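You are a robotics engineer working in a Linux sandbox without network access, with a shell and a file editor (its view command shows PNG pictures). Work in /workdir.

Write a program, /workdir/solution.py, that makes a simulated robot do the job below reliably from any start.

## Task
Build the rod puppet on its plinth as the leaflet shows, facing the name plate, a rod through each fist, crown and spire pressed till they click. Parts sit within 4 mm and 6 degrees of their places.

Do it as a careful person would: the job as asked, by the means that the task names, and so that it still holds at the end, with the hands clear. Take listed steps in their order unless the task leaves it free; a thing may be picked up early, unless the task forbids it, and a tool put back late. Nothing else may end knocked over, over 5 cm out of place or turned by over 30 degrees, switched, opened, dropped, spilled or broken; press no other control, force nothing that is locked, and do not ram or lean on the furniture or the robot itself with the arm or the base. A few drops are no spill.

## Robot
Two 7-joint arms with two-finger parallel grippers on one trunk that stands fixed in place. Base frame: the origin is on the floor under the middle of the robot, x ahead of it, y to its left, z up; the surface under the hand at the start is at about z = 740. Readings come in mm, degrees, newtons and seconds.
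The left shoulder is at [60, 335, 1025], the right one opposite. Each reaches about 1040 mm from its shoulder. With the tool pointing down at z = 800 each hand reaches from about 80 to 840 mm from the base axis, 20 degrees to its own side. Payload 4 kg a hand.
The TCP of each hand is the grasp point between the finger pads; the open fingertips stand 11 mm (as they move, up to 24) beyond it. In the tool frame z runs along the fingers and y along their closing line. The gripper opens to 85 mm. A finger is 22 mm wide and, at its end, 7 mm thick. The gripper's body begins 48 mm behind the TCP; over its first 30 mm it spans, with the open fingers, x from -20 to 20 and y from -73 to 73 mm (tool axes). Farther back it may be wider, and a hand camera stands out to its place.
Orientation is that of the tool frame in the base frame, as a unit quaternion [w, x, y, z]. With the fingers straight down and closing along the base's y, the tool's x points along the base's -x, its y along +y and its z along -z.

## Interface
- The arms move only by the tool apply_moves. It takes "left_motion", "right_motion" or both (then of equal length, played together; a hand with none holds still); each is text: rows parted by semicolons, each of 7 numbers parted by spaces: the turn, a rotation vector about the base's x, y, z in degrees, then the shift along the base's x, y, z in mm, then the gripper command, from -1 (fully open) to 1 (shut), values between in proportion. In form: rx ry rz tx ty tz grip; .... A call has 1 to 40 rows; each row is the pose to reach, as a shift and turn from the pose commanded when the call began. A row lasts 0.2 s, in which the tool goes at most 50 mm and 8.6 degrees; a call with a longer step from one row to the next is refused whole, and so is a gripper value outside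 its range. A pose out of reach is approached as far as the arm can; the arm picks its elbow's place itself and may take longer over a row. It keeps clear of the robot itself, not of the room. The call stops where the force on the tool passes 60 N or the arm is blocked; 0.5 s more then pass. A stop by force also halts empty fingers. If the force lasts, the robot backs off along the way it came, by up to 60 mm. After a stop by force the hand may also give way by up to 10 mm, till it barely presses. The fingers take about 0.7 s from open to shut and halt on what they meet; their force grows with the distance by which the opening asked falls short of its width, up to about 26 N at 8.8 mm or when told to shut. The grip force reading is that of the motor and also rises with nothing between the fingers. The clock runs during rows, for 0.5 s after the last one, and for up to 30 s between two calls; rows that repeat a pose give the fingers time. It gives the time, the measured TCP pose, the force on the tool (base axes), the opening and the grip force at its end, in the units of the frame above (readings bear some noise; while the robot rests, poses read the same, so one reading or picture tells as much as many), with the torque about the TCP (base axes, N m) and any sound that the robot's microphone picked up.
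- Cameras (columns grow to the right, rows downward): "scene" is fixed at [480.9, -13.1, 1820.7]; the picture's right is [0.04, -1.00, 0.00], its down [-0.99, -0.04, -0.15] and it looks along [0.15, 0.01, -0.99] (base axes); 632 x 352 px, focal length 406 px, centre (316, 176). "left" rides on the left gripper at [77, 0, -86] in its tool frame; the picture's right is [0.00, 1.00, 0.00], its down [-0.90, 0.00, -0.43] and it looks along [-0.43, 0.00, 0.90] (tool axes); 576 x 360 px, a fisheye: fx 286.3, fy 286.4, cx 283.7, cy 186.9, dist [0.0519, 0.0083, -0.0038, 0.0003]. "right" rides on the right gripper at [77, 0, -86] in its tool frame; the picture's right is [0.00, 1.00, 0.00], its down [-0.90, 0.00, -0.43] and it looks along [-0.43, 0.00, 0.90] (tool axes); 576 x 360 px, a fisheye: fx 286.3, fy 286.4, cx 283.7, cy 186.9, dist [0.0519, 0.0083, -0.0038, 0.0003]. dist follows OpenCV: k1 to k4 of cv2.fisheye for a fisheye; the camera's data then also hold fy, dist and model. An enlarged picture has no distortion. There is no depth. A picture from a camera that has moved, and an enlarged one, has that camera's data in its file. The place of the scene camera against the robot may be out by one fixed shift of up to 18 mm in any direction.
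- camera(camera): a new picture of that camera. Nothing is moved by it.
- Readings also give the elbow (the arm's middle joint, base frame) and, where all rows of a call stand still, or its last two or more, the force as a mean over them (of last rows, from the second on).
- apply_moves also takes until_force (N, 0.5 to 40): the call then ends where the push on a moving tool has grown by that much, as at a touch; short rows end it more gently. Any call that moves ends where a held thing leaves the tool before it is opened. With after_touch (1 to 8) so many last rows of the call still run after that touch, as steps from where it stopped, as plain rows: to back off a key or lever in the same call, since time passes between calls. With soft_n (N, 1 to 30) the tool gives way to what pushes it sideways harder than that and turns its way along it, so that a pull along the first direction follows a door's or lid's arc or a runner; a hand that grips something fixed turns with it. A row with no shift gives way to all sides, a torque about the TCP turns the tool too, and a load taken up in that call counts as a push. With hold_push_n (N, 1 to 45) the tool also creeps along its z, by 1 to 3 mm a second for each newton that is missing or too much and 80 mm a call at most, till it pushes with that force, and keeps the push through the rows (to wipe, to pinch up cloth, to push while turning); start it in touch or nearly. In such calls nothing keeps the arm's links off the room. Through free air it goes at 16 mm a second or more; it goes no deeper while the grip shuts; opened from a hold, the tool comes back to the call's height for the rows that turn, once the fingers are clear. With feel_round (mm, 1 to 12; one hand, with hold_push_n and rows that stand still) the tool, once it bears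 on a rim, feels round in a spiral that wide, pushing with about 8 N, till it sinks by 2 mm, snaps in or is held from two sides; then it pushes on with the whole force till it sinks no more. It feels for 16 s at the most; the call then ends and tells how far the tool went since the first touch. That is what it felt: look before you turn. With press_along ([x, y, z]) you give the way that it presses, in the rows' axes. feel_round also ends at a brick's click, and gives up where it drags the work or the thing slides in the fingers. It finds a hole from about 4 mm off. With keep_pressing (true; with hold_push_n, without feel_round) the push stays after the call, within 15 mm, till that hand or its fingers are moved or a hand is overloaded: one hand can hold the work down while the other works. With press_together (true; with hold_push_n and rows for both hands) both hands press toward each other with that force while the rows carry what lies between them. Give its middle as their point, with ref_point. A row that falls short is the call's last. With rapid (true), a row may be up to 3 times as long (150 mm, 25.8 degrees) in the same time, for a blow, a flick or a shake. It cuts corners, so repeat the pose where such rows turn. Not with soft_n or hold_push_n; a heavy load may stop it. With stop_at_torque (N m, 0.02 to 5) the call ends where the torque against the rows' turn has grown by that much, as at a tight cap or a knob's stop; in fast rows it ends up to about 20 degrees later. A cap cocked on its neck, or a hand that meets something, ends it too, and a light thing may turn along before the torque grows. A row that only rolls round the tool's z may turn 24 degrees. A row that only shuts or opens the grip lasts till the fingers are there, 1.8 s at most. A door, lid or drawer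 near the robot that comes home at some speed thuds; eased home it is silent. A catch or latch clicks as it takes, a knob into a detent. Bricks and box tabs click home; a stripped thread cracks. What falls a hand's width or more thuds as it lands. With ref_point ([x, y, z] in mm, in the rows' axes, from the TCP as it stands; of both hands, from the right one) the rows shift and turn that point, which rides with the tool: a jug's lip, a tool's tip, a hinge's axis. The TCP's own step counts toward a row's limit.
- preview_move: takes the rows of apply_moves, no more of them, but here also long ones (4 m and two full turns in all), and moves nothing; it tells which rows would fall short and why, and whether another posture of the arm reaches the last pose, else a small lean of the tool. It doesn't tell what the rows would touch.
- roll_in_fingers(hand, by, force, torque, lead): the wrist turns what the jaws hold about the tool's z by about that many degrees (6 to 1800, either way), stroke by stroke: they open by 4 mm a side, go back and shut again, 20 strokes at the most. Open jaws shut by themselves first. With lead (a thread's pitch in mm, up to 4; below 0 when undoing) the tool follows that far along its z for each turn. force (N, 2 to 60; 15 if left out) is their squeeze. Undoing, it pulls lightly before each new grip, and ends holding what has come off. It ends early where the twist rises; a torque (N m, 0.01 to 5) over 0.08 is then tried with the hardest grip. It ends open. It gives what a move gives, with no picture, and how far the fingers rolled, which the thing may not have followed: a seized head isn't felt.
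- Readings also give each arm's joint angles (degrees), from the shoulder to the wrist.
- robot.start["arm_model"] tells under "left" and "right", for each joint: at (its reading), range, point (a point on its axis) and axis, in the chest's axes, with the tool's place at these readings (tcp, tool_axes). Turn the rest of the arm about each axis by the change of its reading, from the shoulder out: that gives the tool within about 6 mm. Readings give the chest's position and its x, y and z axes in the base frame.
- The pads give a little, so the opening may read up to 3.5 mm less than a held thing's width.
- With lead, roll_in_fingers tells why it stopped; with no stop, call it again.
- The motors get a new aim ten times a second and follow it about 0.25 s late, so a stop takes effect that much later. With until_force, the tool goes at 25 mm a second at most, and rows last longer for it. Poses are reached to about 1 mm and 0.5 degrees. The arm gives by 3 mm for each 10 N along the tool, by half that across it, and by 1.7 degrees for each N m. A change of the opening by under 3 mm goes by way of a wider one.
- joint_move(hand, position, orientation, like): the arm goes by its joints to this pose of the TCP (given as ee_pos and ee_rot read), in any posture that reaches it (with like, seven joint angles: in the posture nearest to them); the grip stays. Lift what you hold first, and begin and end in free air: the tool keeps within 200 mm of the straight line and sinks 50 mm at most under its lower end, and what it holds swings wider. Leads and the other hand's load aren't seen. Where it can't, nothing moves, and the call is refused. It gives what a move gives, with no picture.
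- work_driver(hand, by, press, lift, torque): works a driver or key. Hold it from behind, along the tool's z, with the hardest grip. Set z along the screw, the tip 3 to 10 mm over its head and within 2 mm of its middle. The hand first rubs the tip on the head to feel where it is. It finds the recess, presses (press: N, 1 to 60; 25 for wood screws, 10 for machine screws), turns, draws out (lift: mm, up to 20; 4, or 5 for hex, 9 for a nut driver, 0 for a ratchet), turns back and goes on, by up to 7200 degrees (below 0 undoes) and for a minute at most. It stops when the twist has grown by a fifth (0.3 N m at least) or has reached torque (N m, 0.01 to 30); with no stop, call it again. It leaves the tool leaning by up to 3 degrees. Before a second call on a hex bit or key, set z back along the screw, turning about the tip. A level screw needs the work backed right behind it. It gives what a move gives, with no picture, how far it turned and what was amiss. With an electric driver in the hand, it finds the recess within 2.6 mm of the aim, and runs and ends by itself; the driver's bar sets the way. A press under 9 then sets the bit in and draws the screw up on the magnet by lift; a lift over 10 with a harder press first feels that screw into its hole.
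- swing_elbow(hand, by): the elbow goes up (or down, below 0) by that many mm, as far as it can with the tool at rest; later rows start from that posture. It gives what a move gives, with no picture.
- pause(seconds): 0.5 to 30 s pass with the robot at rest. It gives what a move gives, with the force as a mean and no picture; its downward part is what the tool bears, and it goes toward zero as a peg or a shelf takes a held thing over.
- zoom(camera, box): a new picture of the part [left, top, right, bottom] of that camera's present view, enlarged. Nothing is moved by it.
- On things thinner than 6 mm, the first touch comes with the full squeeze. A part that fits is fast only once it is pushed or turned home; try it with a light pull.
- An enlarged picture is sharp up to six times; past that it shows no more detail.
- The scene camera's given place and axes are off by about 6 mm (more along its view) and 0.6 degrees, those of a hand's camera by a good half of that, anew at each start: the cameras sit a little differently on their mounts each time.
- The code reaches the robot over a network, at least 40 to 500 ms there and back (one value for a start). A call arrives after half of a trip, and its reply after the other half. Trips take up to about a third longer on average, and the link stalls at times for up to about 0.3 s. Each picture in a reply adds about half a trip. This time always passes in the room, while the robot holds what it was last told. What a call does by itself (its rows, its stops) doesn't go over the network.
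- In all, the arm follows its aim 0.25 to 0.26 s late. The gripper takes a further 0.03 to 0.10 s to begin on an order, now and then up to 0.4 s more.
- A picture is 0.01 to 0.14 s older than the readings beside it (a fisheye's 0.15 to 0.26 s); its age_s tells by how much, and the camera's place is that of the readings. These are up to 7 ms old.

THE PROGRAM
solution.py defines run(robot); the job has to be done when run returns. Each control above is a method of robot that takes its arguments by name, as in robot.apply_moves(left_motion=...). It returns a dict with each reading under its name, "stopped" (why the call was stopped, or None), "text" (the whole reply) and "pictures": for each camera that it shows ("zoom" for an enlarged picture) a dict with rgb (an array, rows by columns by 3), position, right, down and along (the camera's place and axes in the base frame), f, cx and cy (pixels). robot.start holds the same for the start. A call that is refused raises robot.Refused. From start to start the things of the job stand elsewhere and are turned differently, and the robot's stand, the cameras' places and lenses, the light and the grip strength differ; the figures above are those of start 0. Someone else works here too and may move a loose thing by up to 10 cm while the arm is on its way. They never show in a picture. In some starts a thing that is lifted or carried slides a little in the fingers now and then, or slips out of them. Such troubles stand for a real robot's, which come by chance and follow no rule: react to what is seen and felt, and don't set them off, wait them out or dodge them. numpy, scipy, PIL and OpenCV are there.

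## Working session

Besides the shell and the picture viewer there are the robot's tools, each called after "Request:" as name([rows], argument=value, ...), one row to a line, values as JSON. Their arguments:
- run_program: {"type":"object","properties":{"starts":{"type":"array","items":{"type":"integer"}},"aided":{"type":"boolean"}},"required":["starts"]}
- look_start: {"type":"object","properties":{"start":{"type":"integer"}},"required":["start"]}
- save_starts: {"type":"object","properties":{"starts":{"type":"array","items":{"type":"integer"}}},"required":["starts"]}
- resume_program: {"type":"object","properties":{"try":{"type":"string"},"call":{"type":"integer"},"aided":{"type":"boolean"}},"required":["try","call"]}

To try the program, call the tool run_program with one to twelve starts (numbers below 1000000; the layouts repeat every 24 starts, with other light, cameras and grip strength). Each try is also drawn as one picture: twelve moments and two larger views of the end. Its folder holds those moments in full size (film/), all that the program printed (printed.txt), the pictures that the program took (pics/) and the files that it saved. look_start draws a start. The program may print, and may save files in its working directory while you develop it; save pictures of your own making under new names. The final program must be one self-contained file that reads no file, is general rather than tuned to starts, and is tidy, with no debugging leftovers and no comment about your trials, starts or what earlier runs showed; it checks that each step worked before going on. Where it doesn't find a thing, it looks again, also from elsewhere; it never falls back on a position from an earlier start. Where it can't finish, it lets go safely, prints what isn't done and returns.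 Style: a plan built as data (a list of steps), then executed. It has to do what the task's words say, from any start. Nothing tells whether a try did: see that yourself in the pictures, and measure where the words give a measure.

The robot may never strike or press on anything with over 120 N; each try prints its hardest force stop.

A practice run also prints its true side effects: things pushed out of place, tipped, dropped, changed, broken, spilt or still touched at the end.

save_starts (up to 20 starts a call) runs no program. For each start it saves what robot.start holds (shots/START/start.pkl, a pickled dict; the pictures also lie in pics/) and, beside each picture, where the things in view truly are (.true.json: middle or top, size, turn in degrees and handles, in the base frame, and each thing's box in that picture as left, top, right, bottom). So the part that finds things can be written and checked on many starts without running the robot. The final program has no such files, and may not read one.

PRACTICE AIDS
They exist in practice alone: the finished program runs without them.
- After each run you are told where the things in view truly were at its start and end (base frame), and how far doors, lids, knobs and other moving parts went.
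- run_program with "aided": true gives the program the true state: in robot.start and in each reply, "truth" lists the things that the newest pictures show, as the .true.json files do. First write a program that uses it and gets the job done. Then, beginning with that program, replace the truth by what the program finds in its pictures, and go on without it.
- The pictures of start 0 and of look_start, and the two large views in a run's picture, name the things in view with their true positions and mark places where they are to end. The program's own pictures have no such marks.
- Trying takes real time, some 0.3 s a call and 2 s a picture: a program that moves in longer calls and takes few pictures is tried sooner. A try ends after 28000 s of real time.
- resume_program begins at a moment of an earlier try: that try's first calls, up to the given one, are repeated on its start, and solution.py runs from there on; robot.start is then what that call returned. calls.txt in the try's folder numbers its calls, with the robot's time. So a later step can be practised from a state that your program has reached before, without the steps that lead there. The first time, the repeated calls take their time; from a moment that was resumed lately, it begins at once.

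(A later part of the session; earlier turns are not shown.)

```bash
cd /workdir; cat src/55_hand.py
```

```text
# ------------------------------------------------------------------------------------------- hands

WIDE_BERTH, NARROW_BERTH = (28.0, 0.2), (14.0, 0.05)
LINKS = 12
EMPTY = 2.5


class Hand:
    """One arm with its gripper and camera."""

    def __init__(self, robot, side, things):
        self.robot, self.side, self.things = robot, side, things
        self.chain = Chain(robot.start["arm_model"][side], np.array(robot.start["chest position"]))
        self.other = self.load = self.hold = None
        self.clicked = False
        self.read(robot.start)
        self.aim, self.lag, self.opening = self.tool, np.zeros(3), 85.0
        self.camera = Camera(self)

    def read(self, reply):
        w, x, y, z = reply[f"{self.side}_ee_rot"]
        self.tool = pose(reply[f"{self.side}_ee_pos"], Rotation.from_quat([x, y, z, w]).as_matrix())
        self.q = np.array(reply[f"{self.side}_joint angles"], float)
        self.force = np.array(reply[f"{self.side}_force"], float)
        self.width = reply[f"{self.side}_width"]
        if self.load:
            self.load.pose = self.tool @ self.hold

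    def call(self, control, **arguments):
        reply = control(**arguments)
        self.other.read(reply)
        self.read(reply)
        self.clicked |= any(sound in str(reply.get("heard")) for sound in ("snap", "click"))
        for hand in (self, self.other):
            if hand.load and hand.width < EMPTY:
                lost, hand.load, hand.aim = hand.load, None, hand.tool
                lost.pose = None
                raise Lost(f"the {lost.name} slipped out of the fingers")
        return reply

    def rest(self, seconds=0.5):
        return self.call(self.robot.pause, seconds=seconds)

    def spans(self, shape, T):
        """Whether a shape at this pose just fills the gap between the pads."""
        x, y, z = place(inv(self.tool) @ T, shape.surface[0][:3000]).T
        y = y[(abs(x) < 12) & (abs(z - finger_end(self.width) + 18) < 19)]
        return all(abs(np.max(side * y, initial=-9) - self.width / 2 - 0.8) < 3.5 for side in (-1, 1))

    @property
    def obstacles(self):
        return [b for b in self.things if b.pose is not None and b is not self.load and b is not self.other.load]

    def spheres(self, q=None, tool=None, loaded=True):
        """The spheres of arm, hand and load: as they are now, or in these postures."""
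        if q is None:
            q, tool = self.q, self.tool
        own, elbow, wrist = self.chain.forward(q)
        shares = np.linspace(0, 1, 7)[:, None]
        elbow, wrist = elbow[..., None, :], wrist[..., None, :]
        links = np.concatenate([self.chain.shoulder + shares[1:] * (elbow - self.chain.shoulder),
                                elbow + shares[1:] * (wrist - elbow)], -2)
        links = np.concatenate([links, np.full(links.shape[:-1] + (1,), 55.0)], -1)
        carried = gripper(round(min(85, max(self.width, 0))))
        if self.load and loaded:
            cloud = self.load.shape.cloud
            cloud = cloud[::max(1, len(cloud) // 80)]
            carried = np.vstack([carried, np.c_[place(self.hold, cloud), np.full(len(cloud), 2.0)]])
        return np.concatenate([links, moved(own if tool is None else tool, carried)], -2)

    def clearance(self, q, tool=None):
        spheres = self.spheres(q, tool)
        return np.minimum.reduce([clearance(spheres, self.obstacles), apart(spheres, self.other.spheres()),
                                  apart(spheres[..., 6:, :], TRUNK)])

    def reaches(self, ways):
        """Whether the wrist is within the arm's length and well over the table all along each way."""
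        wrists = ways[..., :3, 3] - WRIST_TO_TCP * ways[..., :3, 2]
        return np.all((norm(wrists - self.chain.shoulder, axis=-1) < UPPER_LINK + LOWER_LINK - 8)
                      & (wrists[..., 2] > TABLE_Z + 60), 1)

    def efforts(self, ways):
        """For each way (a few tool poses) and posture: what it costs, and the joint angles along it."""
        q = self.chain.postures(ways)
        elbow = self.chain.forward(q)[1]
        cost = self.chain.strain(q) + np.tile((SWIVELS - 15) / 70, 2) ** 2
        cost += np.clip(120 - bounds_clearance(elbow), 0, None) / 40
        cost[(bounds_clearance(elbow) < 70) | (elbow[..., 1] * self.chain.outward < 60) | (elbow[..., 2] < 960)] = np.inf
        steps = abs(np.diff(q, axis=1, append=q[:, -1:])).max((1, 3))
        return np.where(steps < 50, cost.max(1), np.inf), np.swapaxes(q, 1, 2)

    def choices(self, ways, costs, margin, avoid=None):
        """The ways whose start is clear by the margin and whose arm is clear all along, the cheapest
        first: their number, and the joint angles and spheres along them."""
        costs = np.where(self.reaches(ways), costs, np.inf)
        rows = np.argsort(costs)[:min(1500, np.isfinite(costs).sum())]
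        if not len(rows):
            return
        effort, q = self.efforts(ways[rows])
        effort = effort + abs(q[:, :, 0] - self.q).max(-1) / 70 + costs[rows, None]
        order = np.argsort(effort, axis=None)[:np.isfinite(effort).sum()]
        failures = np.zeros(len(rows))
        for i, k in zip(*np.unravel_index(order, effort.shape)):
            if failures[i] < 8:
                spheres = self.spheres(q[i, k], ways[rows[i]])
                if (avoid is not None and apart(spheres[:, LINKS:], avoid).min() < 0
                        or clearance(spheres[0, LINKS:], self.obstacles) < margin):
                    failures[i] = np.inf
                elif (clearance(spheres[:, :LINKS], self.obstacles).min() > 15 and apart(spheres[:, 6:], TRUNK).min() > 5
                      and (avoid is None or apart(spheres[:, :LINKS], avoid).min() > 0)):
                    failures[i] += 4
                    yield rows[i], q[i, k], spheres
                else:
                    failures[i] += 1

    def go(self, ways, costs=0.0, margin=4.0, avoid=None):
        """Goes to the start of the cheapest way that it can reach, and tells which that is."""
        other = self.other.spheres() + [0, 0, 0, margin]
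        choices = self.choices(ways, costs, margin, other if avoid is None else np.vstack([other, avoid]))
        tried = []
        for i, q, _ in itertools.islice(choices, 6):
            if max(gap(ways[i, 0], self.tool)) < 1.5 or self._travel(ways[i, 0], q[0], *WIDE_BERTH):
                return i
            tried.append((i, q))
        for i, q in tried[:3]:
            if self._travel(ways[i, 0], q[0], *NARROW_BERTH):
                return i
        raise NoWay(f"the {self.side} hand finds no clear way")

    def _travel(self, target, goal, margin, slope):
        """Follows a clear route by the joints, in shorter legs where a long one is refused."""
        for longest in (150, 50, 20):
            route = self._route(goal, margin, slope)
            if route is None:
                return False
            with contextlib.suppress(self.robot.Refused):
                for q in [q for leg in zip(route, route[1:]) for q in self._halts(*leg, longest)][:-1]:
                    self._joint_move(self.chain.forward(q)[0], q)
                self._joint_move(target, goal)
                return True
        return False

    def _halts(self, a, b, longest):
        """Postures on the way from a to b between which the tool goes nearly straight."""
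        way = self.chain.forward(np.linspace(a, b, 20))[0][:, :3, 3]
        if (abs(b - a).max() <= longest and way[:, 2].min() > min(way[0, 2], way[-1, 2]) - 35
                and norm(way - np.linspace(way[0], way[-1], 20), axis=1).max() < 170):
            return [b]
        middle = max(np.linspace(a, b, 11)[4:7], key=lambda q: min(abs(q[5]), 25))
        return self._halts(a, middle, longest) + self._halts(middle, b, longest)

    def _waypoints(self, goal, ends):
        """This posture, the goal, and clear postures near them, raised above them and scattered between."""
        nodes, rng = [self.q, goal], np.random.default_rng(0)
        for q, end in zip(nodes[:2], ends):
            backs = [shifted(end, up * Z - back * end[:3, 2]) for up in (0, 50, 120, 220) for back in (0, 50, 120)]
            options = self.chain.postures(np.array(backs[1:]))
            nodes += list(options[np.arange(len(options)), norm(options - q, axis=-1).argmin(1)])
            for lean, bend in itertools.product((12, q[1] - 15, q[1]), (45, 70, 95)):
                nodes += [np.r_[q[0], lean, q[2], bend, wrist[4:]] for wrist in (self.q, goal)]
        scatter = rng.normal(size=(300, 7)) * rng.uniform(8, 35, (300, 1)) - rng.random((300, 1)) * [0, 25, 0, 15, 0, 0, 0]
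        nodes = np.vstack([nodes, self.q + rng.random((300, 1)) * (goal - self.q) + scatter])
        usable = np.all((nodes > self.chain.limits[:, 0] + 5) & (nodes < self.chain.limits[:, 1] - 5), 1)
        usable &= (nodes[:, 1] > 8) & (nodes[:, 3] > 20) & (abs(nodes[:, 5]) > 12)
        free = np.zeros(len(nodes))
        free[usable] = self.clearance(nodes[usable])
        return nodes[(free > np.where(np.arange(len(nodes)) < len(nodes) - 300, 8, 32)) | (np.arange(len(nodes)) < 2)]

    def _route(self, goal, margin, slope):
        """Postures from here to the goal with straight ways between them, or None.  The ways are clear
        by the margin, and by less towards both ends."""
        error = self.tool[:3, 3] - self.chain.forward(self.q)[0][:3, 3]
        ends, rooms = (self.tool, self.chain.forward(goal)[0]), (self.clearance(self.q, self.tool), self.clearance(goal))

        def clear(a, b):
            q = np.linspace(a, b, int(abs(b - a).max() / 1.5) + 3)
            tools = shifted(self.chain.forward(q)[0], error * np.exp(-abs(q - self.q).max(1, keepdims=True) / 20))
            need = np.minimum(margin, np.min([room - 2 + slope * norm((tools - end)[:, :3, 3], axis=1)
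                                              for end, room in zip(ends, rooms)], 0))
            return all(np.all(self.clearance(q[k::4], tools[k::4]) >= need[k::4]) for k in (2, 0, 1, 3) if k < len(q))

        if clear(self.q, goal):
            return [self.q, goal]
        nodes = self._waypoints(goal, ends)
        change = nodes[:, None] - nodes
        costs = abs(change).max(-1) + 0.3 * norm(change, axis=-1) + 25
        costs[0, 1], checked = np.inf, set()
        for _ in range(150):
            before = dijkstra(costs, indices=0, return_predecessors=True)[1]
            if before[1] < 0:
                break
            path = [1]
            while path[0]:
                path.insert(0, before[path[0]])
            for leg in zip(path, path[1:]):
                if leg not in checked and not clear(*nodes[list(leg)]):
                    costs[leg] = np.inf
                    costs[:, [i for i in leg if i > 1]] += 6
                    break
                checked.add(leg)
            else:
                return list(nodes[path])
        return None

    def _joint_move(self, target, q):
        x, y, z, w = Rotation.from_matrix(target[:3, :3]).as_quat().tolist()
        reply = self.call(self.robot.joint_move, hand=self.side, position=target[:3, 3].tolist(),
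                          orientation=[w, x, y, z], like=q.tolist())
        self.aim = self.tool if reply["stopped"] else target
        self.lag = (self.tool - self.aim)[:3, 3] / 2
        if reply["stopped"]:
            raise Trouble(f"the {self.side} arm was stopped: {reply['stopped']}")

    def slide(self, target=None, opening=None, step=30.0, settle=1, **options):
        """Moves the tool along a straight line, so many mm a row, and sets the fingers."""
        start, target = self.aim, self.aim if target is None else target
        self.opening = self.opening if opening is None else float(np.clip(opening, 0, 85))
        distance, turn = gap(target, start)
        count = min(max(1, math.ceil(distance / step), math.ceil(turn / min(6, step))), 40 - settle)
        way = between(start, target, np.minimum(np.arange(1, count + settle + 1) / count, 1))
        rows = np.c_[rotvec(way[:, :3, :3] @ start[:3, :3].T), way[:, :3, 3] - start[:3, 3],
                     np.full(len(way), 1 - self.opening / 42.5)]
        motion = "; ".join(" ".join(f"{v:.3f}" for v in row) for row in rows)
        reply = self.call(self.robot.apply_moves, **{f"{self.side}_motion": motion}, **options)
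        self.aim = target
        if "on the row's line" in (reply["stopped"] or "") and distance > 0.1:
            done = (self.tool[:3, 3] - start[:3, 3]) @ (target[:3, 3] - start[:3, 3]) / distance ** 2
            self.aim = between(start, target, [np.clip(done, 0, 1)])[0]
        elif reply["stopped"]:
            self.aim = self.tool
        else:
            self.lag = (self.lag + (self.tool - self.aim)[:3, 3]) / 2
        return reply

    def open(self):
        if self.opening < 85 and not self.load:
            self.slide(opening=85)

    def let_go(self, least=0.0):
        """Opens the fingers a little and draws them back along themselves."""
        self.load = None
        self.slide(opening=max(self.width + FINGER_PLAY, least), settle=2)
        self.slide(backed(self.aim, [25])[0], step=4, settle=0, until_force=8)
        self.slide(backed(self.aim, [BACK_OFF - 25])[0], step=15)

    def carry(self, target, **options):
        """Moves the load along a straight line to this pose."""
        wanted = target @ inv(self.hold)
        return self.slide(pose(wanted[:3, 3] - self.lag, wanted[:3, :3] @ self.tool[:3, :3].T @ self.aim[:3, :3]), **options)

    def viewpoints(self, point, directions, distances, glances=(0,)):
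        """Tool poses from which the camera sees a point clear of the fingers: at every roll, and
        looking past it sideways by these angles."""
        directions = np.reshape(directions, (-1, 1, 1, 3))
        rolls = rot(Z * np.arange(0, 360, 30.0)[:, None])[:, None] @ rot(np.outer(glances, Y)) @ rot(X * -14)
        eyes = point - directions * np.reshape(distances, (-1, 1, 1))
        return (pose(eyes, axes_from(directions, np.cross(directions, [0.01, 0, 1])) @ rolls.reshape(-1, 3, 3))
                @ inv(self.camera.mount)).reshape(-1, 4, 4)


class Camera:
    """The camera that rides on a hand."""

    def __init__(self, hand):
        self.hand, self.lens = hand, hand.robot.start["pictures"][hand.side]
        self.mount = inv(hand.tool) @ camera_pose(self.lens)
        self.correction, self.colour_table = np.eye(4), None

    def balance(self, views):
        """Learns the camera's colours from the table top, the bluest of what it shows."""
        tones = np.vstack([v.table_tones() for v in views if v.camera is self])
        warmth = tones[:, 0] + tones[:, 1]
        self.colour_table = colour_table(np.median(tones[warmth < np.percentile(warmth, 20) + 0.07], 0))

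    @property
    def pose(self):
        return self.hand.tool @ self.mount @ self.correction

    def screens(self):
        """The spheres of the robot that may stand in the way."""
        spheres = np.vstack([h.spheres(loaded=False) for h in (self.hand, self.hand.other)])
        return spheres[norm(spheres[:, :3] - self.pose[:3, 3], axis=1) > spheres[:, 3] + 25]

    def view(self, points=None):
        """A new view: of all, or enlarged to hold the points; None if they are out of sight."""
        robot, side = self.hand.robot, self.hand.side
        if points is None:
            return View(robot.camera(camera=side)["pictures"][side], self, self.screens())
        size = np.array(self.lens["rgb"].shape[1::-1])
        pixels = to_pixels(self.lens, self.pose, points)
        if not np.all((pixels > 0) & (pixels < size), 1).any():
            return None
        low, high = np.clip(pixels.min(0) - 4, 0, size), np.clip(pixels.max(0) + 4, 0, size)
        half = np.maximum((high - low) / 2, size[0] / 14)
        middle = np.clip((low + high) / 2, half, size - half)
        box = np.rint([*middle - half, *middle + half]).astype(int).tolist()
        return View(robot.zoom(camera=side, box=box)["pictures"]["zoom"], self, self.screens())
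```

```bash
cd /workdir; cat src/60_scene.py; cat src/65_grasps.py
```

```text
# ------------------------------------------------------------------------------------------- scene

WORK_AREA = np.array([660, -70, 760.0])
UNSEEN = Shape([block(750, -50, 330, 560, TABLE_Z, 990, WOOD), block(1000, -100, 150, 330, TABLE_Z, 1130, WOOD)], cell=15)
FOUND, SEEN_WELL, GONE = 0.45, 0.55, -0.55


def box_round(point, half, height=40):
    return point + np.array(list(itertools.product((-half, half), (-half, half), (-height / 2, height / 2))))


def extent(*bodies, margin=8):
    return np.vstack([place(body.pose, body.shape.cloud) + side * margin for body in bodies for side in (-1, 1)])


def standing(shape):
    """How far a thing that stands upright may be from a first guess."""
    return spread([2 * shape.cell, 2 * shape.cell, 1], [0.3, 0.3, 2])


def on_table(T):
    return pose([*T[:2, 3], TABLE_Z], rot(swing(T[:3, 2], Z)) @ T[:3, :3])


def overlaps(shape, T, bodies):
    points = place(T, shape.surface[0][:100])
    return any(np.mean(body.distance(points) < 2) > 0.4 for body in bodies)


class Scene:
    """Both hands, and all that their cameras have shown of the things on the table."""

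    def __init__(self, robot, parts):
        self.parts = parts
        self.plinth, self.leaflet = Body("plinth", PLINTH), Body("leaflet", LEAFLET)
        self.trays = [Body("limb tray", LIMB_TRAY), Body("body tray", BODY_TRAY)]
        self.unseen = Body("what hasn't been seen", UNSEEN, np.eye(4))
        self.things = [self.plinth, self.leaflet, *self.trays, *parts]
        self.built, self.table, self.surveys = [], None, 0
        self.hands = [Hand(robot, side, self.things + [self.unseen]) for side in ("left", "right")]
        self.hands[0].other, self.hands[1].other = self.hands[::-1]

    @property
    def known(self):
        return [b for b in self.things if b.pose is not None]

    @property
    def loose(self):
        return [b for b in self.known if b in self.parts and b not in self.built + [hand.load for hand in self.hands]]

    def pictures(self, *boxes):
        """New views from both hands, enlarged to hold each of these sets of points."""
        self.hands[0].rest()
        return [view for box in boxes for hand in self.hands if (view := hand.camera.view(box))]

    def riders(self, tray):
        """The parts that a tray carries."""
        return [b for b in self.loose if b.centre[2] > TABLE_Z + TRAY_HEIGHT + 3
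                and np.all(abs(place(inv(tray.pose), b.centre))[:2] < tray.shape.high[:2])]

    def locate(self, spreads, views):
        """Fits bodies to views, and notes how the loads among them sit in the fingers."""
        fits = fit(spreads, views, self.known, play=1.5)
        for hand in self.hands:
            if hand.load in spreads:
                hand.hold = inv(hand.tool) @ hand.load.pose
        return fits

    def seek_load(self, hand, views):
        """Finds a load anew that may have slid down between the pads, or swung about them."""
        part, (tcp, closing) = hand.load, hand.tool[:3, [3, 1]].T
        down = closing * closing[2] - Z
        seeds = [shifted(turned(part.pose, closing * turn, tcp), down * drop)
                 for drop in (0, 10, 20, 30) for turn in (0, -18, 18, -36, 36)]
        root = spread([4, 1, 4], [2, 6, 2], hand.tool[:3, :3], part.centre - tcp)
        others, rng, scored = [b for b in self.known if b is not part], np.random.default_rng(0), []
        for seed in seeds:
            trial = Body(part.name, part.shape, seed)
            change, score = coarse_fit([trial], views, [trial, *others], root, rng)
            scored.append((score, nudged(seed, change, trial.centre)))
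        evidence = Evidence(views, others, self.table)
        poses = [T for _, T in sorted(scored, key=lambda pair: -pair[0]) if hand.spans(part.shape, T)][:3]
        stayed, slid = (evidence.weigh(part, some, root / 2, 1.5) for some in ([part.pose], poses))
        if slid.quality > stayed.quality and hand.spans(part.shape, slid.pose):
            way = norm(place(slid.pose - part.pose, part.shape.landmarks), axis=1).mean()
            if slid.quality > stayed.quality + min(0.02 + 0.004 * way, 0.09):
                part.pose, hand.hold = slid.pose, inv(hand.tool) @ slid.pose

    def missed(self, views, bodies):
        """Those of the bodies whose places these views show empty."""
        def gone(body):
            evidence = Evidence(showing(views, body), [b for b in self.known if b is not body])
            trial = Body(body.name, body.shape, body.pose)
            return (evidence.agreement(body.shape, body.pose[None])[0] < GONE
                    and fit({trial: standing(body.shape)}, evidence.views, evidence.known)[trial].match < 0.7)

        return [body for body in bodies if gone(body)]

    def park(self, hand, avoid=None):
        """Takes a hand up to its own side of the table."""
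        poses = hand.viewpoints(WORK_AREA + 330 * hand.chain.outward * Y,
                                heading(np.array([-12, 10, -35]) * hand.chain.outward, -52), [440, 520])
        hand.go(poses[:, None], margin=20, avoid=avoid)

    def go(self, hand, ways, costs, margin=4.0, avoid=None):
        """Takes a hand to the start of the cheapest way; a free other hand makes room if need be."""
        try:
            return hand.go(ways, costs, margin, avoid)
        except NoWay:
            if hand.other.load:
                raise
        self.park(hand.other)
        return hand.go(ways, costs, margin, avoid)

    @staticmethod
    def _pictures(hand, *boxes):
        hand.rest()
        return [view for box in boxes if (view := hand.camera.view(box))]

    def visit(self, hand, point, azimuth, elevation, *boxes, distance=440):
        """Views from about this direction, whole (None) or enlarged; none if it is out of reach."""
        azimuth, elevation = azimuth * hand.chain.outward + 17 * math.sin(2 * self.surveys), elevation + self.surveys
        turns = np.array([0, -10, 10, -25, 25])
        poses = hand.viewpoints(point, heading(azimuth + turns, elevation), [distance, distance + 40])
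        try:
            hand.go(poses[:, None], np.repeat(abs(turns) / 25, len(poses) // len(turns)), margin=10)
        except NoWay:
            return []
        return self._pictures(hand, *boxes)

    def survey(self, seats_in_use=()):
        """Looks at the whole table, from other places each time, and finds every loose thing anew."""
        middle, views = box_round(WORK_AREA, 170), []
        sides = {hand: WORK_AREA + 300 * hand.chain.outward * Y for hand in self.hands}
        for hand in self.hands:
            views += self.visit(hand, sides[hand], -12, -52, None)
        for hand in self.hands:
            views += self.visit(hand, WORK_AREA, -60, -55, None, middle)
            views += self.visit(hand, WORK_AREA, 0, -84, None, middle, box_round(sides[hand], 170))
            views += self.visit(hand, WORK_AREA, 5, -48, None, middle)
            views += self.visit(hand, sides[hand], -12, -52, box_round(sides[hand], 190))
        self.surveys += 1
        if self.table is None:
            for hand in self.hands:
                hand.camera.balance(views)
            self.table = Evidence(views, []).table_sides()
        loose = [part for part in self.parts if part not in self.built and all(part is not h.load for h in self.hands)]
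        seen_before = [(b.shape, b.pose) for b in self.known]
        seats = {part: inv(self.plinth.pose) @ part.pose for part in self.built}
        for body in (self.plinth, self.leaflet, *self.trays, *loose, *seats):
            body.pose = None
        self._find([self.plinth], views, seen_before, 4 if self.unseen.pose is not None else 0.5)
        if self.plinth.pose is None:
            raise Lost("the plinth wasn't found")
        for part, seat in seats.items():
            part.pose = self.plinth.pose @ seat
        if self.unseen.pose is not None:
            self._calibrate(views, (4, 1.5))
        self._find([self.leaflet, *self.trays], views, seen_before)
        for tray in self.trays:
            if tray.pose is not None and any(HOMES.get(part.shape, [None])[0] is tray.shape for part in loose):
                hand = max(self.hands, key=lambda h: h.chain.outward * tray.centre[1])
                for azimuth, elevation in ((0, -80), (30, -55), (-45, -55)):
                    views += self.visit(hand, tray.centre, azimuth, elevation, box_round(tray.centre, 150))
        homes = [(shape, tray.pose @ pose(home)) for shape, (holder, places) in HOMES.items() for home in places
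                 for tray in self.trays if tray.shape is holder and tray.pose is not None]
        self._find(loose, views, seen_before + homes + [(shape, self.plinth.pose @ seat) for shape, seat in seats_in_use])
        for body in (self.leaflet, *self.trays):
            if body.pose is None and self.unseen.pose is not None:
                raise Lost(f"the {body.name} wasn't found")
            if body.pose is None:
                body.pose = next((T for shape, T in seen_before if shape is body.shape), None)
        if self.unseen.pose is not None:
            self.unseen.pose = None
            self._calibrate(views + self._close_ups(), (2.5, 1))

    def _close_ups(self):
        """Near views of the plinth from both hands, each turned another way."""
        views, top = [], place(self.plinth.pose, PLINTH.cloud)
        for hand in self.hands:
            point = self.plinth.pose[:3, 3]
            views += self.visit(hand, point, 0, -82, top, distance=210)
            with contextlib.suppress(NoWay):
                hand.go(turned(hand.tool, np.outer([100, -100, 70, -70], Z), point)[:, None], [0, 0, 2, 2], margin=15)
                views += self._pictures(hand, top)
            views += self.visit(hand, point, -45, -50, top, distance=220)
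            self.park(hand)
        return views

    def _find(self, bodies, views, expected, play=0.5):
        """Finds bodies, the large ones first: where they are expected, else standing anywhere, else lying anyhow."""
        for searching in (False, True):
            for body in sorted(bodies, key=lambda b: -b.shape.bulk):
                hints = [T for shape, T in expected if shape is body.shape and not overlaps(shape, T, self.known)]
                if body.pose is not None or not (searching or hints):
                    continue
                evidence = Evidence(views, self.known, self.table)
                best = evidence.weigh(body, hints, standing(body.shape), play)
                if searching:
                    best = max(best, self._seek(evidence, body, hints, play))
                if best.sure or searching and best.quality > FOUND:
                    upended = body.shape in (BELT, CENTRE_ROD) and best.pose[2, 2] < 0
                    body.pose = best.pose @ turned(np.eye(4), X * 180 * upended, body.shape.centre)
                    if body in self.trays:
                        body.pose = on_table(body.pose)

    def _seek(self, evidence, body, hints, play):
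        """The best place for a body in the parts of the table that show its colours."""
        best, shape = Find(), body.shape
        upright, lying = evidence.leads(shape, True), evidence.leads(shape, False)
        for _ in range(4):
            best = max(best, self._fit_standing(evidence, body, next(upright, ()), play))
            if body in self.parts and not best.sure:
                poses, hints = [*next(lying, ()), *evidence.climb(shape, np.reshape(hints, (-1, 4, 4)), ANY_WAY)], []
                fallen = evidence.polish(body, evidence.weigh(body, poses, spread(2, 5)), spread(1.5, 4))
                best = fallen if fallen.quality > best.quality + 0.04 else best
            if best.sure or best.quality > (0.6 if body in self.parts else FOUND):
                break
        return best

    def _fit_standing(self, evidence, body, poses, play):
        shape = body.shape
        if body is self.plinth or body in self.trays:
            poses = [*poses[:2], *(turned(T, Z * 180, place(T, shape.centre)) for T in poses[:1])]
        best = evidence.weigh(body, poses, standing(shape), play)
        if body not in self.parts or best.quality > FOUND:
            best = evidence.polish(body, best, standing(shape), play)
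        if best.quality and (body is self.plinth or body in self.trays):
            either = best.pose, turned(best.pose, Z * 180, place(best.pose, shape.centre))
            best = evidence.weigh(body, [max(either, key=lambda T: self._rightness(evidence, shape, T, play))],
                                  standing(shape), play)
        return best

    @staticmethod
    def _rightness(evidence, shape, T, play):
        """How well a board is turned: the plinth shows it by its holes and plate, a tray by its load."""
        board = Body("", shape, T)
        if shape is PLINTH:
            return fit({board: standing(shape)}, showing(evidence.views, board), evidence.known, play)[board].match
        return sum(evidence.agreement(part, T @ pose(places)).sum() for part, (tray, places) in HOMES.items() if tray is shape)

    def _calibrate(self, views, doubts):
        """Corrects the cameras' places so that all views agree on the plinth."""
        others = [b for b in self.known if b is not self.plinth]
        for doubt in doubts:
            sightings = []
            for view in showing(views, self.plinth):
                alone = Body("plinth", PLINTH, self.plinth.pose)
                found = fit({alone: spread([doubt] * 3, [doubt / 4] * 3)}, [view], others)[alone]
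                sightings.append((view, alone.pose, found))
            calibrate(self.plinth, sightings)
            for view in views:
                view.pose = view.given @ view.camera.correction

# ------------------------------------------------------------------------------------------ grasps

FINGER_PLAY, BACK_OFF, LIFT = 10.0, 65.0, 65.0
HANDOVER_COST = 6.0


def across(point, direction, cost=0.0):
    """A place to pinch a part along one direction."""
    return np.array(point, float), [direction], cost


def around(point, axis, cost=0.0):
    """A place to pinch a part along any direction square to an axis."""
    axis = unit(axis)
    return np.array(point, float), rot(np.outer(np.arange(0, 180, 30), axis)) @ (Z if axis[1] else Y), cost


PINCHES = {
    CENTRE_ROD: [across((0, 0, z), Y, cost) for z, cost in ((200, 0), (160, 0), (112, 0), (70, 1))],
    HAND_ROD: [across((0, 0, z), Y, cost) for z, cost in ((189, 0), (150, 1), (110, 1))],
    SKIRT: [across((0, 0, z), Y) for z in (80, 55, 30)],
    BELT: [across((0, 0, 7), Y), across((0, 0, 9.5), Y), across((14, 0, 7), Z, 1)],
    COLLAR: [*(across((0, 0, z), Y) for z in (5, 7, 9.3)), across((9, 0, 5), Z, 2)],
    TORSO: [across((0, 0, 47), X, 0.5), around((0, 0, 6), Z, 0.5), across((0, 0, 45), Y), across((0, 29, 33), X, 1),
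            across((22, 0, 44), Y, 1.5), across((-22, 0, 44), Y, 1.5)],
    WING: [across((0, 0, -8), X, 4), *(across((x, 0, z), Y) for x, z in ((0, 72), (27, 48), (-27, 48), (0, 45)))],
    HEAD: [around((0, 0, 44), Z), around((0, 0, 6), Z, 1), around((0, 0, 62), Z, 2)],
    UPPER_ARM: [around((2, 0, 4.4), X), around((13, 0, 3.4), X), around((22.2, 0, -14), Z, 0.5),
                around((25.5, 0, -28), (-5.5, 0, 21), 0.5), around((44, 0, -38), Z, 0.5), across((44, 0, -38), Z, 1),
                across((0, 0, -9), Y, 2)],
    FOREARM: [around((0, -20, 6.5), Y), around((0, 0, 6.5), Z), around((0, -50, 6.5), Z, 0.5),
              across((0, -50, 6.5), Z, 1)],
    CROWN: [across((0, 0, 4), Y), across((0, 0, 15), Y, 0.5), across((0, 0, 34), Y, 3)],
    SPIRE: [across((0, 0, 5), Y), across((0, 0, 7), Y), across((0, 0, 9.3), Y), across((0, 0, 17), Y, 3)],
    BODY_TRAY: [around((85, 42, 48), Z)],
    LIMB_TRAY: [around((x, 62, 45), Z) for x in (-85, -20)] + [around((38, y, 58), Z) for y in (45, -35)],
}


def backed(tools, distances):
    """For each tool pose, the poses so far back along the fingers."""
    return tools[..., None, :, :] @ pose(np.outer(distances, -Z))


def raised(tools, heights):
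    return pose(np.outer(heights, Z)) @ tools[..., None, :, :]


def finger_room(ways, openings, bodies, bounded=True):
    """The least clearance of the gripper along each way, a row of tool poses."""
    openings, free = np.broadcast_to(np.rint(np.minimum(openings, 85)), len(ways)), np.full(len(ways), 10.0)
    for k in range(ways.shape[1]):
        for opening in np.unique(openings[free > 0]):
            rows = np.flatnonzero((openings == opening) & (free > 0))
            free[rows] = np.minimum(free[rows], clearance(moved(ways[rows, k], gripper(opening)), bodies, 10.0, bounded))
    return free


def pinches(shape, site, frames, pads, cost):
    """The grasps of a shape round a site, with the tool turned in these ways and its fingertips so far
    beyond and beside the site, at which the pads meet it face to face."""
    skin = np.vstack([shape.surface[0][:3000], shape.edges[0]]) - site
    x, y, z = np.moveaxis((skin[norm(skin, axis=1) < 50] @ frames).astype(np.float32), -1, 0)
    weight = (shape.surface[0].mean(0) - site) @ frames
    for depth, side in pads:
        under = np.array([(abs(x - side) < 11 + k) & (abs(z - depth + 18.5) < 18.5 + k) for k in (-3.5, 0, 2)])
        reach = np.array([np.where(under, way, -99).max(-1) for way in (y, -y)])
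        high, low, slope = reach[0, 1], -reach[1, 1], (np.diff(reach, axis=1) / [[3.5], [2]]).max((0, 1))
        contacts = under[1] & np.array([y > high[:, None] - 0.4, y < low[:, None] + 0.4])
        spots = np.array([np.sum(contacts * v, -1) / (contacts.sum(-1) + 1e-9) for v in (x, z)])
        off, (aside, ahead), width = norm(spots[:, 0] - spots[:, 1], axis=0), spots.mean(1), high - low
        costs = (cost + off / 3 + 3 * slope + abs(aside - side) / 8 + np.clip(9 - depth + ahead, 0, None) / 4
                 + np.hypot(weight[:, 0] - aside, weight[:, 2] - ahead) / 60)
        for k in np.flatnonzero((off < np.clip(width / 6, 3, 6)) & (slope < 0.45) & (width > 4) & (width < 78)):
            tcp = site + frames[k] @ [side, (high[k] + low[k]) / 2, depth - finger_end(width[k])]
            yield pose(tcp, frames[k]), width[k], costs[k]


def usable(shape, found):
    """The tool poses, openings and costs of the grasps that leave the fingers room, each either way round."""
    tools, widths, costs = map(np.array, zip(*found))
    clear = finger_room(backed(tools, [0, 10, 25]), widths + FINGER_PLAY, [Body("", shape, np.eye(4))], False) > 1.5
    return np.vstack([tools[clear], tools[clear] * [-1, -1, 1, 1]]), np.tile(widths[clear], 2), np.tile(costs[clear], 2)


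@lru_cache(maxsize=None)
def grasps(shape):
    """Tool poses in a part's frame at which it can be held well, their openings and costs."""
    found, pads = [], ((3, 0), (5, 0), (11, 0), (19, 0), (6, 6), (6, -6))
    for site, closings, cost in PINCHES[shape]:
        for closing in closings:
            frames = rot(np.outer(np.arange(0, 360, 15), closing)) @ axes_from(closing, X if closing[2] > 0.9 else Z)
            found += pinches(shape, site, frames[..., [1, 2, 0]], pads, cost)
    return usable(shape, found)


@lru_cache(maxsize=8)
def level_grasps(shape, up):
    """The grasps of a shape, and more that come from above with level fingertips when it lies this way up."""
    up, sites = unit(up), [site for site, _, _ in PINCHES[shape]]
    exact = [np.cross(np.cross(ways[0], ways[-1]), up) if len(ways) > 1 else ways[0] for _, ways, _ in PINCHES[shape]]
    closings = unit([*heading(np.arange(0, 180, 10)) @ axes_from(up, [0.6, 0.48, 0.64]).T,
                     *(way for way in exact if norm(way) > 0.1 and abs(unit(way) @ up) < 0.2)])
    frames = axes_from(np.cross(closings, np.cross(closings, up)), closings)
    frames = (frames[:, None] @ rot(np.outer([0, 12, -12, 27, -27], Y))).reshape(-1, 3, 3)
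    pads = list(itertools.product((3.5, 5.5, 11), (0, 4, -4, 8, -8)))
    found = [grasp for site in sites for grasp in pinches(shape, site, frames, pads, 1.0)]
    return tuple(map(np.concatenate, zip(grasps(shape), usable(shape, found)))) if found else grasps(shape)


def grasps_for(part):
    up = part.pose[2, :3]
    return grasps(part.shape) if part.shape.round or up[2] > 0.98 else level_grasps(part.shape, tuple(up.round(2)))


def spins(shape):
    """The turns that leave a shape as it is."""
    return pose(rotation=rot(np.outer(np.arange(0, 360, 15 if shape.round else 360), Z)))


def way_costs(hand, ways, carrying, backing, widths, bodies):
    """What it costs a hand to follow each way.  The fingers are shut on the part while it makes the
    moves 'carrying' from the way's middle pose, and a little open while it makes those in 'backing'."""
    rows = np.flatnonzero(hand.reaches(ways))
    free = finger_room(raised(ways[rows, 1], carrying), widths[rows], bodies)
    rows, free = rows[free > 1], free[free > 1]
    free = np.minimum(free, finger_room(backed(ways[rows, 1], backing), widths[rows] + FINGER_PLAY, bodies))
    rows, free = rows[free > 1], free[free > 1]
    costs = np.full(len(ways), np.inf)
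    for some in np.array_split(np.arange(len(rows)), len(rows) // 500 + 1):
        if len(some):
            costs[rows[some]] = hand.efforts(ways[rows[some]])[0].min(1) + 4 * np.clip(1 - free[some] / 6, 0, 1) ** 2
    return costs


def pick_ways(hand, part, lift, tools, widths, bodies):
    """For each grasp and each of the part's spins: the way to pick the part up, and its cost."""
    level = pose(rotation=rot(Z * math.degrees(math.atan2(part.pose[2, 1], part.pose[2, 0])) * part.shape.round))
    at = (part.pose @ level @ spins(part.shape) @ tools[:, None]).reshape(-1, 4, 4)
    ways = np.stack([backed(at, [BACK_OFF])[:, 0], at, shifted(at, lift * Z)], 1)
    costs = way_costs(hand, ways, [0, 8, 20, 40] if lift else [-2], [0, 8, 20, 40, BACK_OFF],
                      np.repeat(widths, len(at) // len(tools)), [b for b in bodies if b is not part])
    return ways.reshape(len(tools), -1, 3, 4, 4), costs.reshape(len(tools), -1)


def place_ways(hand, shape, seat, rise, tools, widths, bodies):
    """For each grasp and each of the part's spins: the way to lower it onto its seat, and its cost."""
    at = (seat @ spins(shape) @ tools[:, None]).reshape(-1, 4, 4)
    ways = np.stack([shifted(at, rise * Z), at, backed(at, [BACK_OFF])[:, 0]], 1)
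    costs = way_costs(hand, ways, np.linspace(-1, rise, int(rise / 15) + 2), [0, 8, 20, 40, BACK_OFF],
                      np.repeat(widths, len(at) // len(tools)), bodies)
    return ways.reshape(len(tools), -1, 3, 4, 4), costs.reshape(len(tools), -1)


def shortlist(tools, costs, most, spacing=1.0):
    """The cheapest grasps that differ clearly from each other."""
    order, best = np.argsort(costs)[:np.isfinite(costs).sum()], []
    while len(order) and len(best) < most:
        best.append(order[0])
        order = order[norm((tools[order] - tools[order[0]])[:, :3] / [0.45, 0.45, 0.45, 7], axis=(1, 2)) > spacing]
    return np.array(best, int)


def sharing_costs(tool, width, tools, widths, least=5):
    """What it costs to take a part by each of these grasps while another hand holds it."""
    giver = np.vstack([moved(tool, gripper(round(width))),
                       moved(backed(tool, [0, 15]), gripper(round(min(85, width + FINGER_PLAY)))).reshape(-1, 4)])
    free = np.array([apart(moved(backed(T, [0, 15, 40]), gripper(round(min(85, w + FINGER_PLAY)))), giver).min()
                     if np.dot(T[:3, 2], tool[:3, 2]) < 0.35 else 0 for T, w in zip(tools, widths)])
    return np.where(free > least, 3 * np.clip(1 - free / 20, 0, 1) ** 2 + tools[:, :3, 2] @ tool[:3, 2] + 1, np.inf)


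def passing_costs(tools, widths, *takings):
    """What it costs to go on from each of these grasps by one of the other hand's takings."""
    return HANDOVER_COST + np.array([np.min(sharing_costs(tool, width, *takings[:2]) + takings[2], initial=np.inf)
                                     for tool, width in zip(tools, widths)])
```

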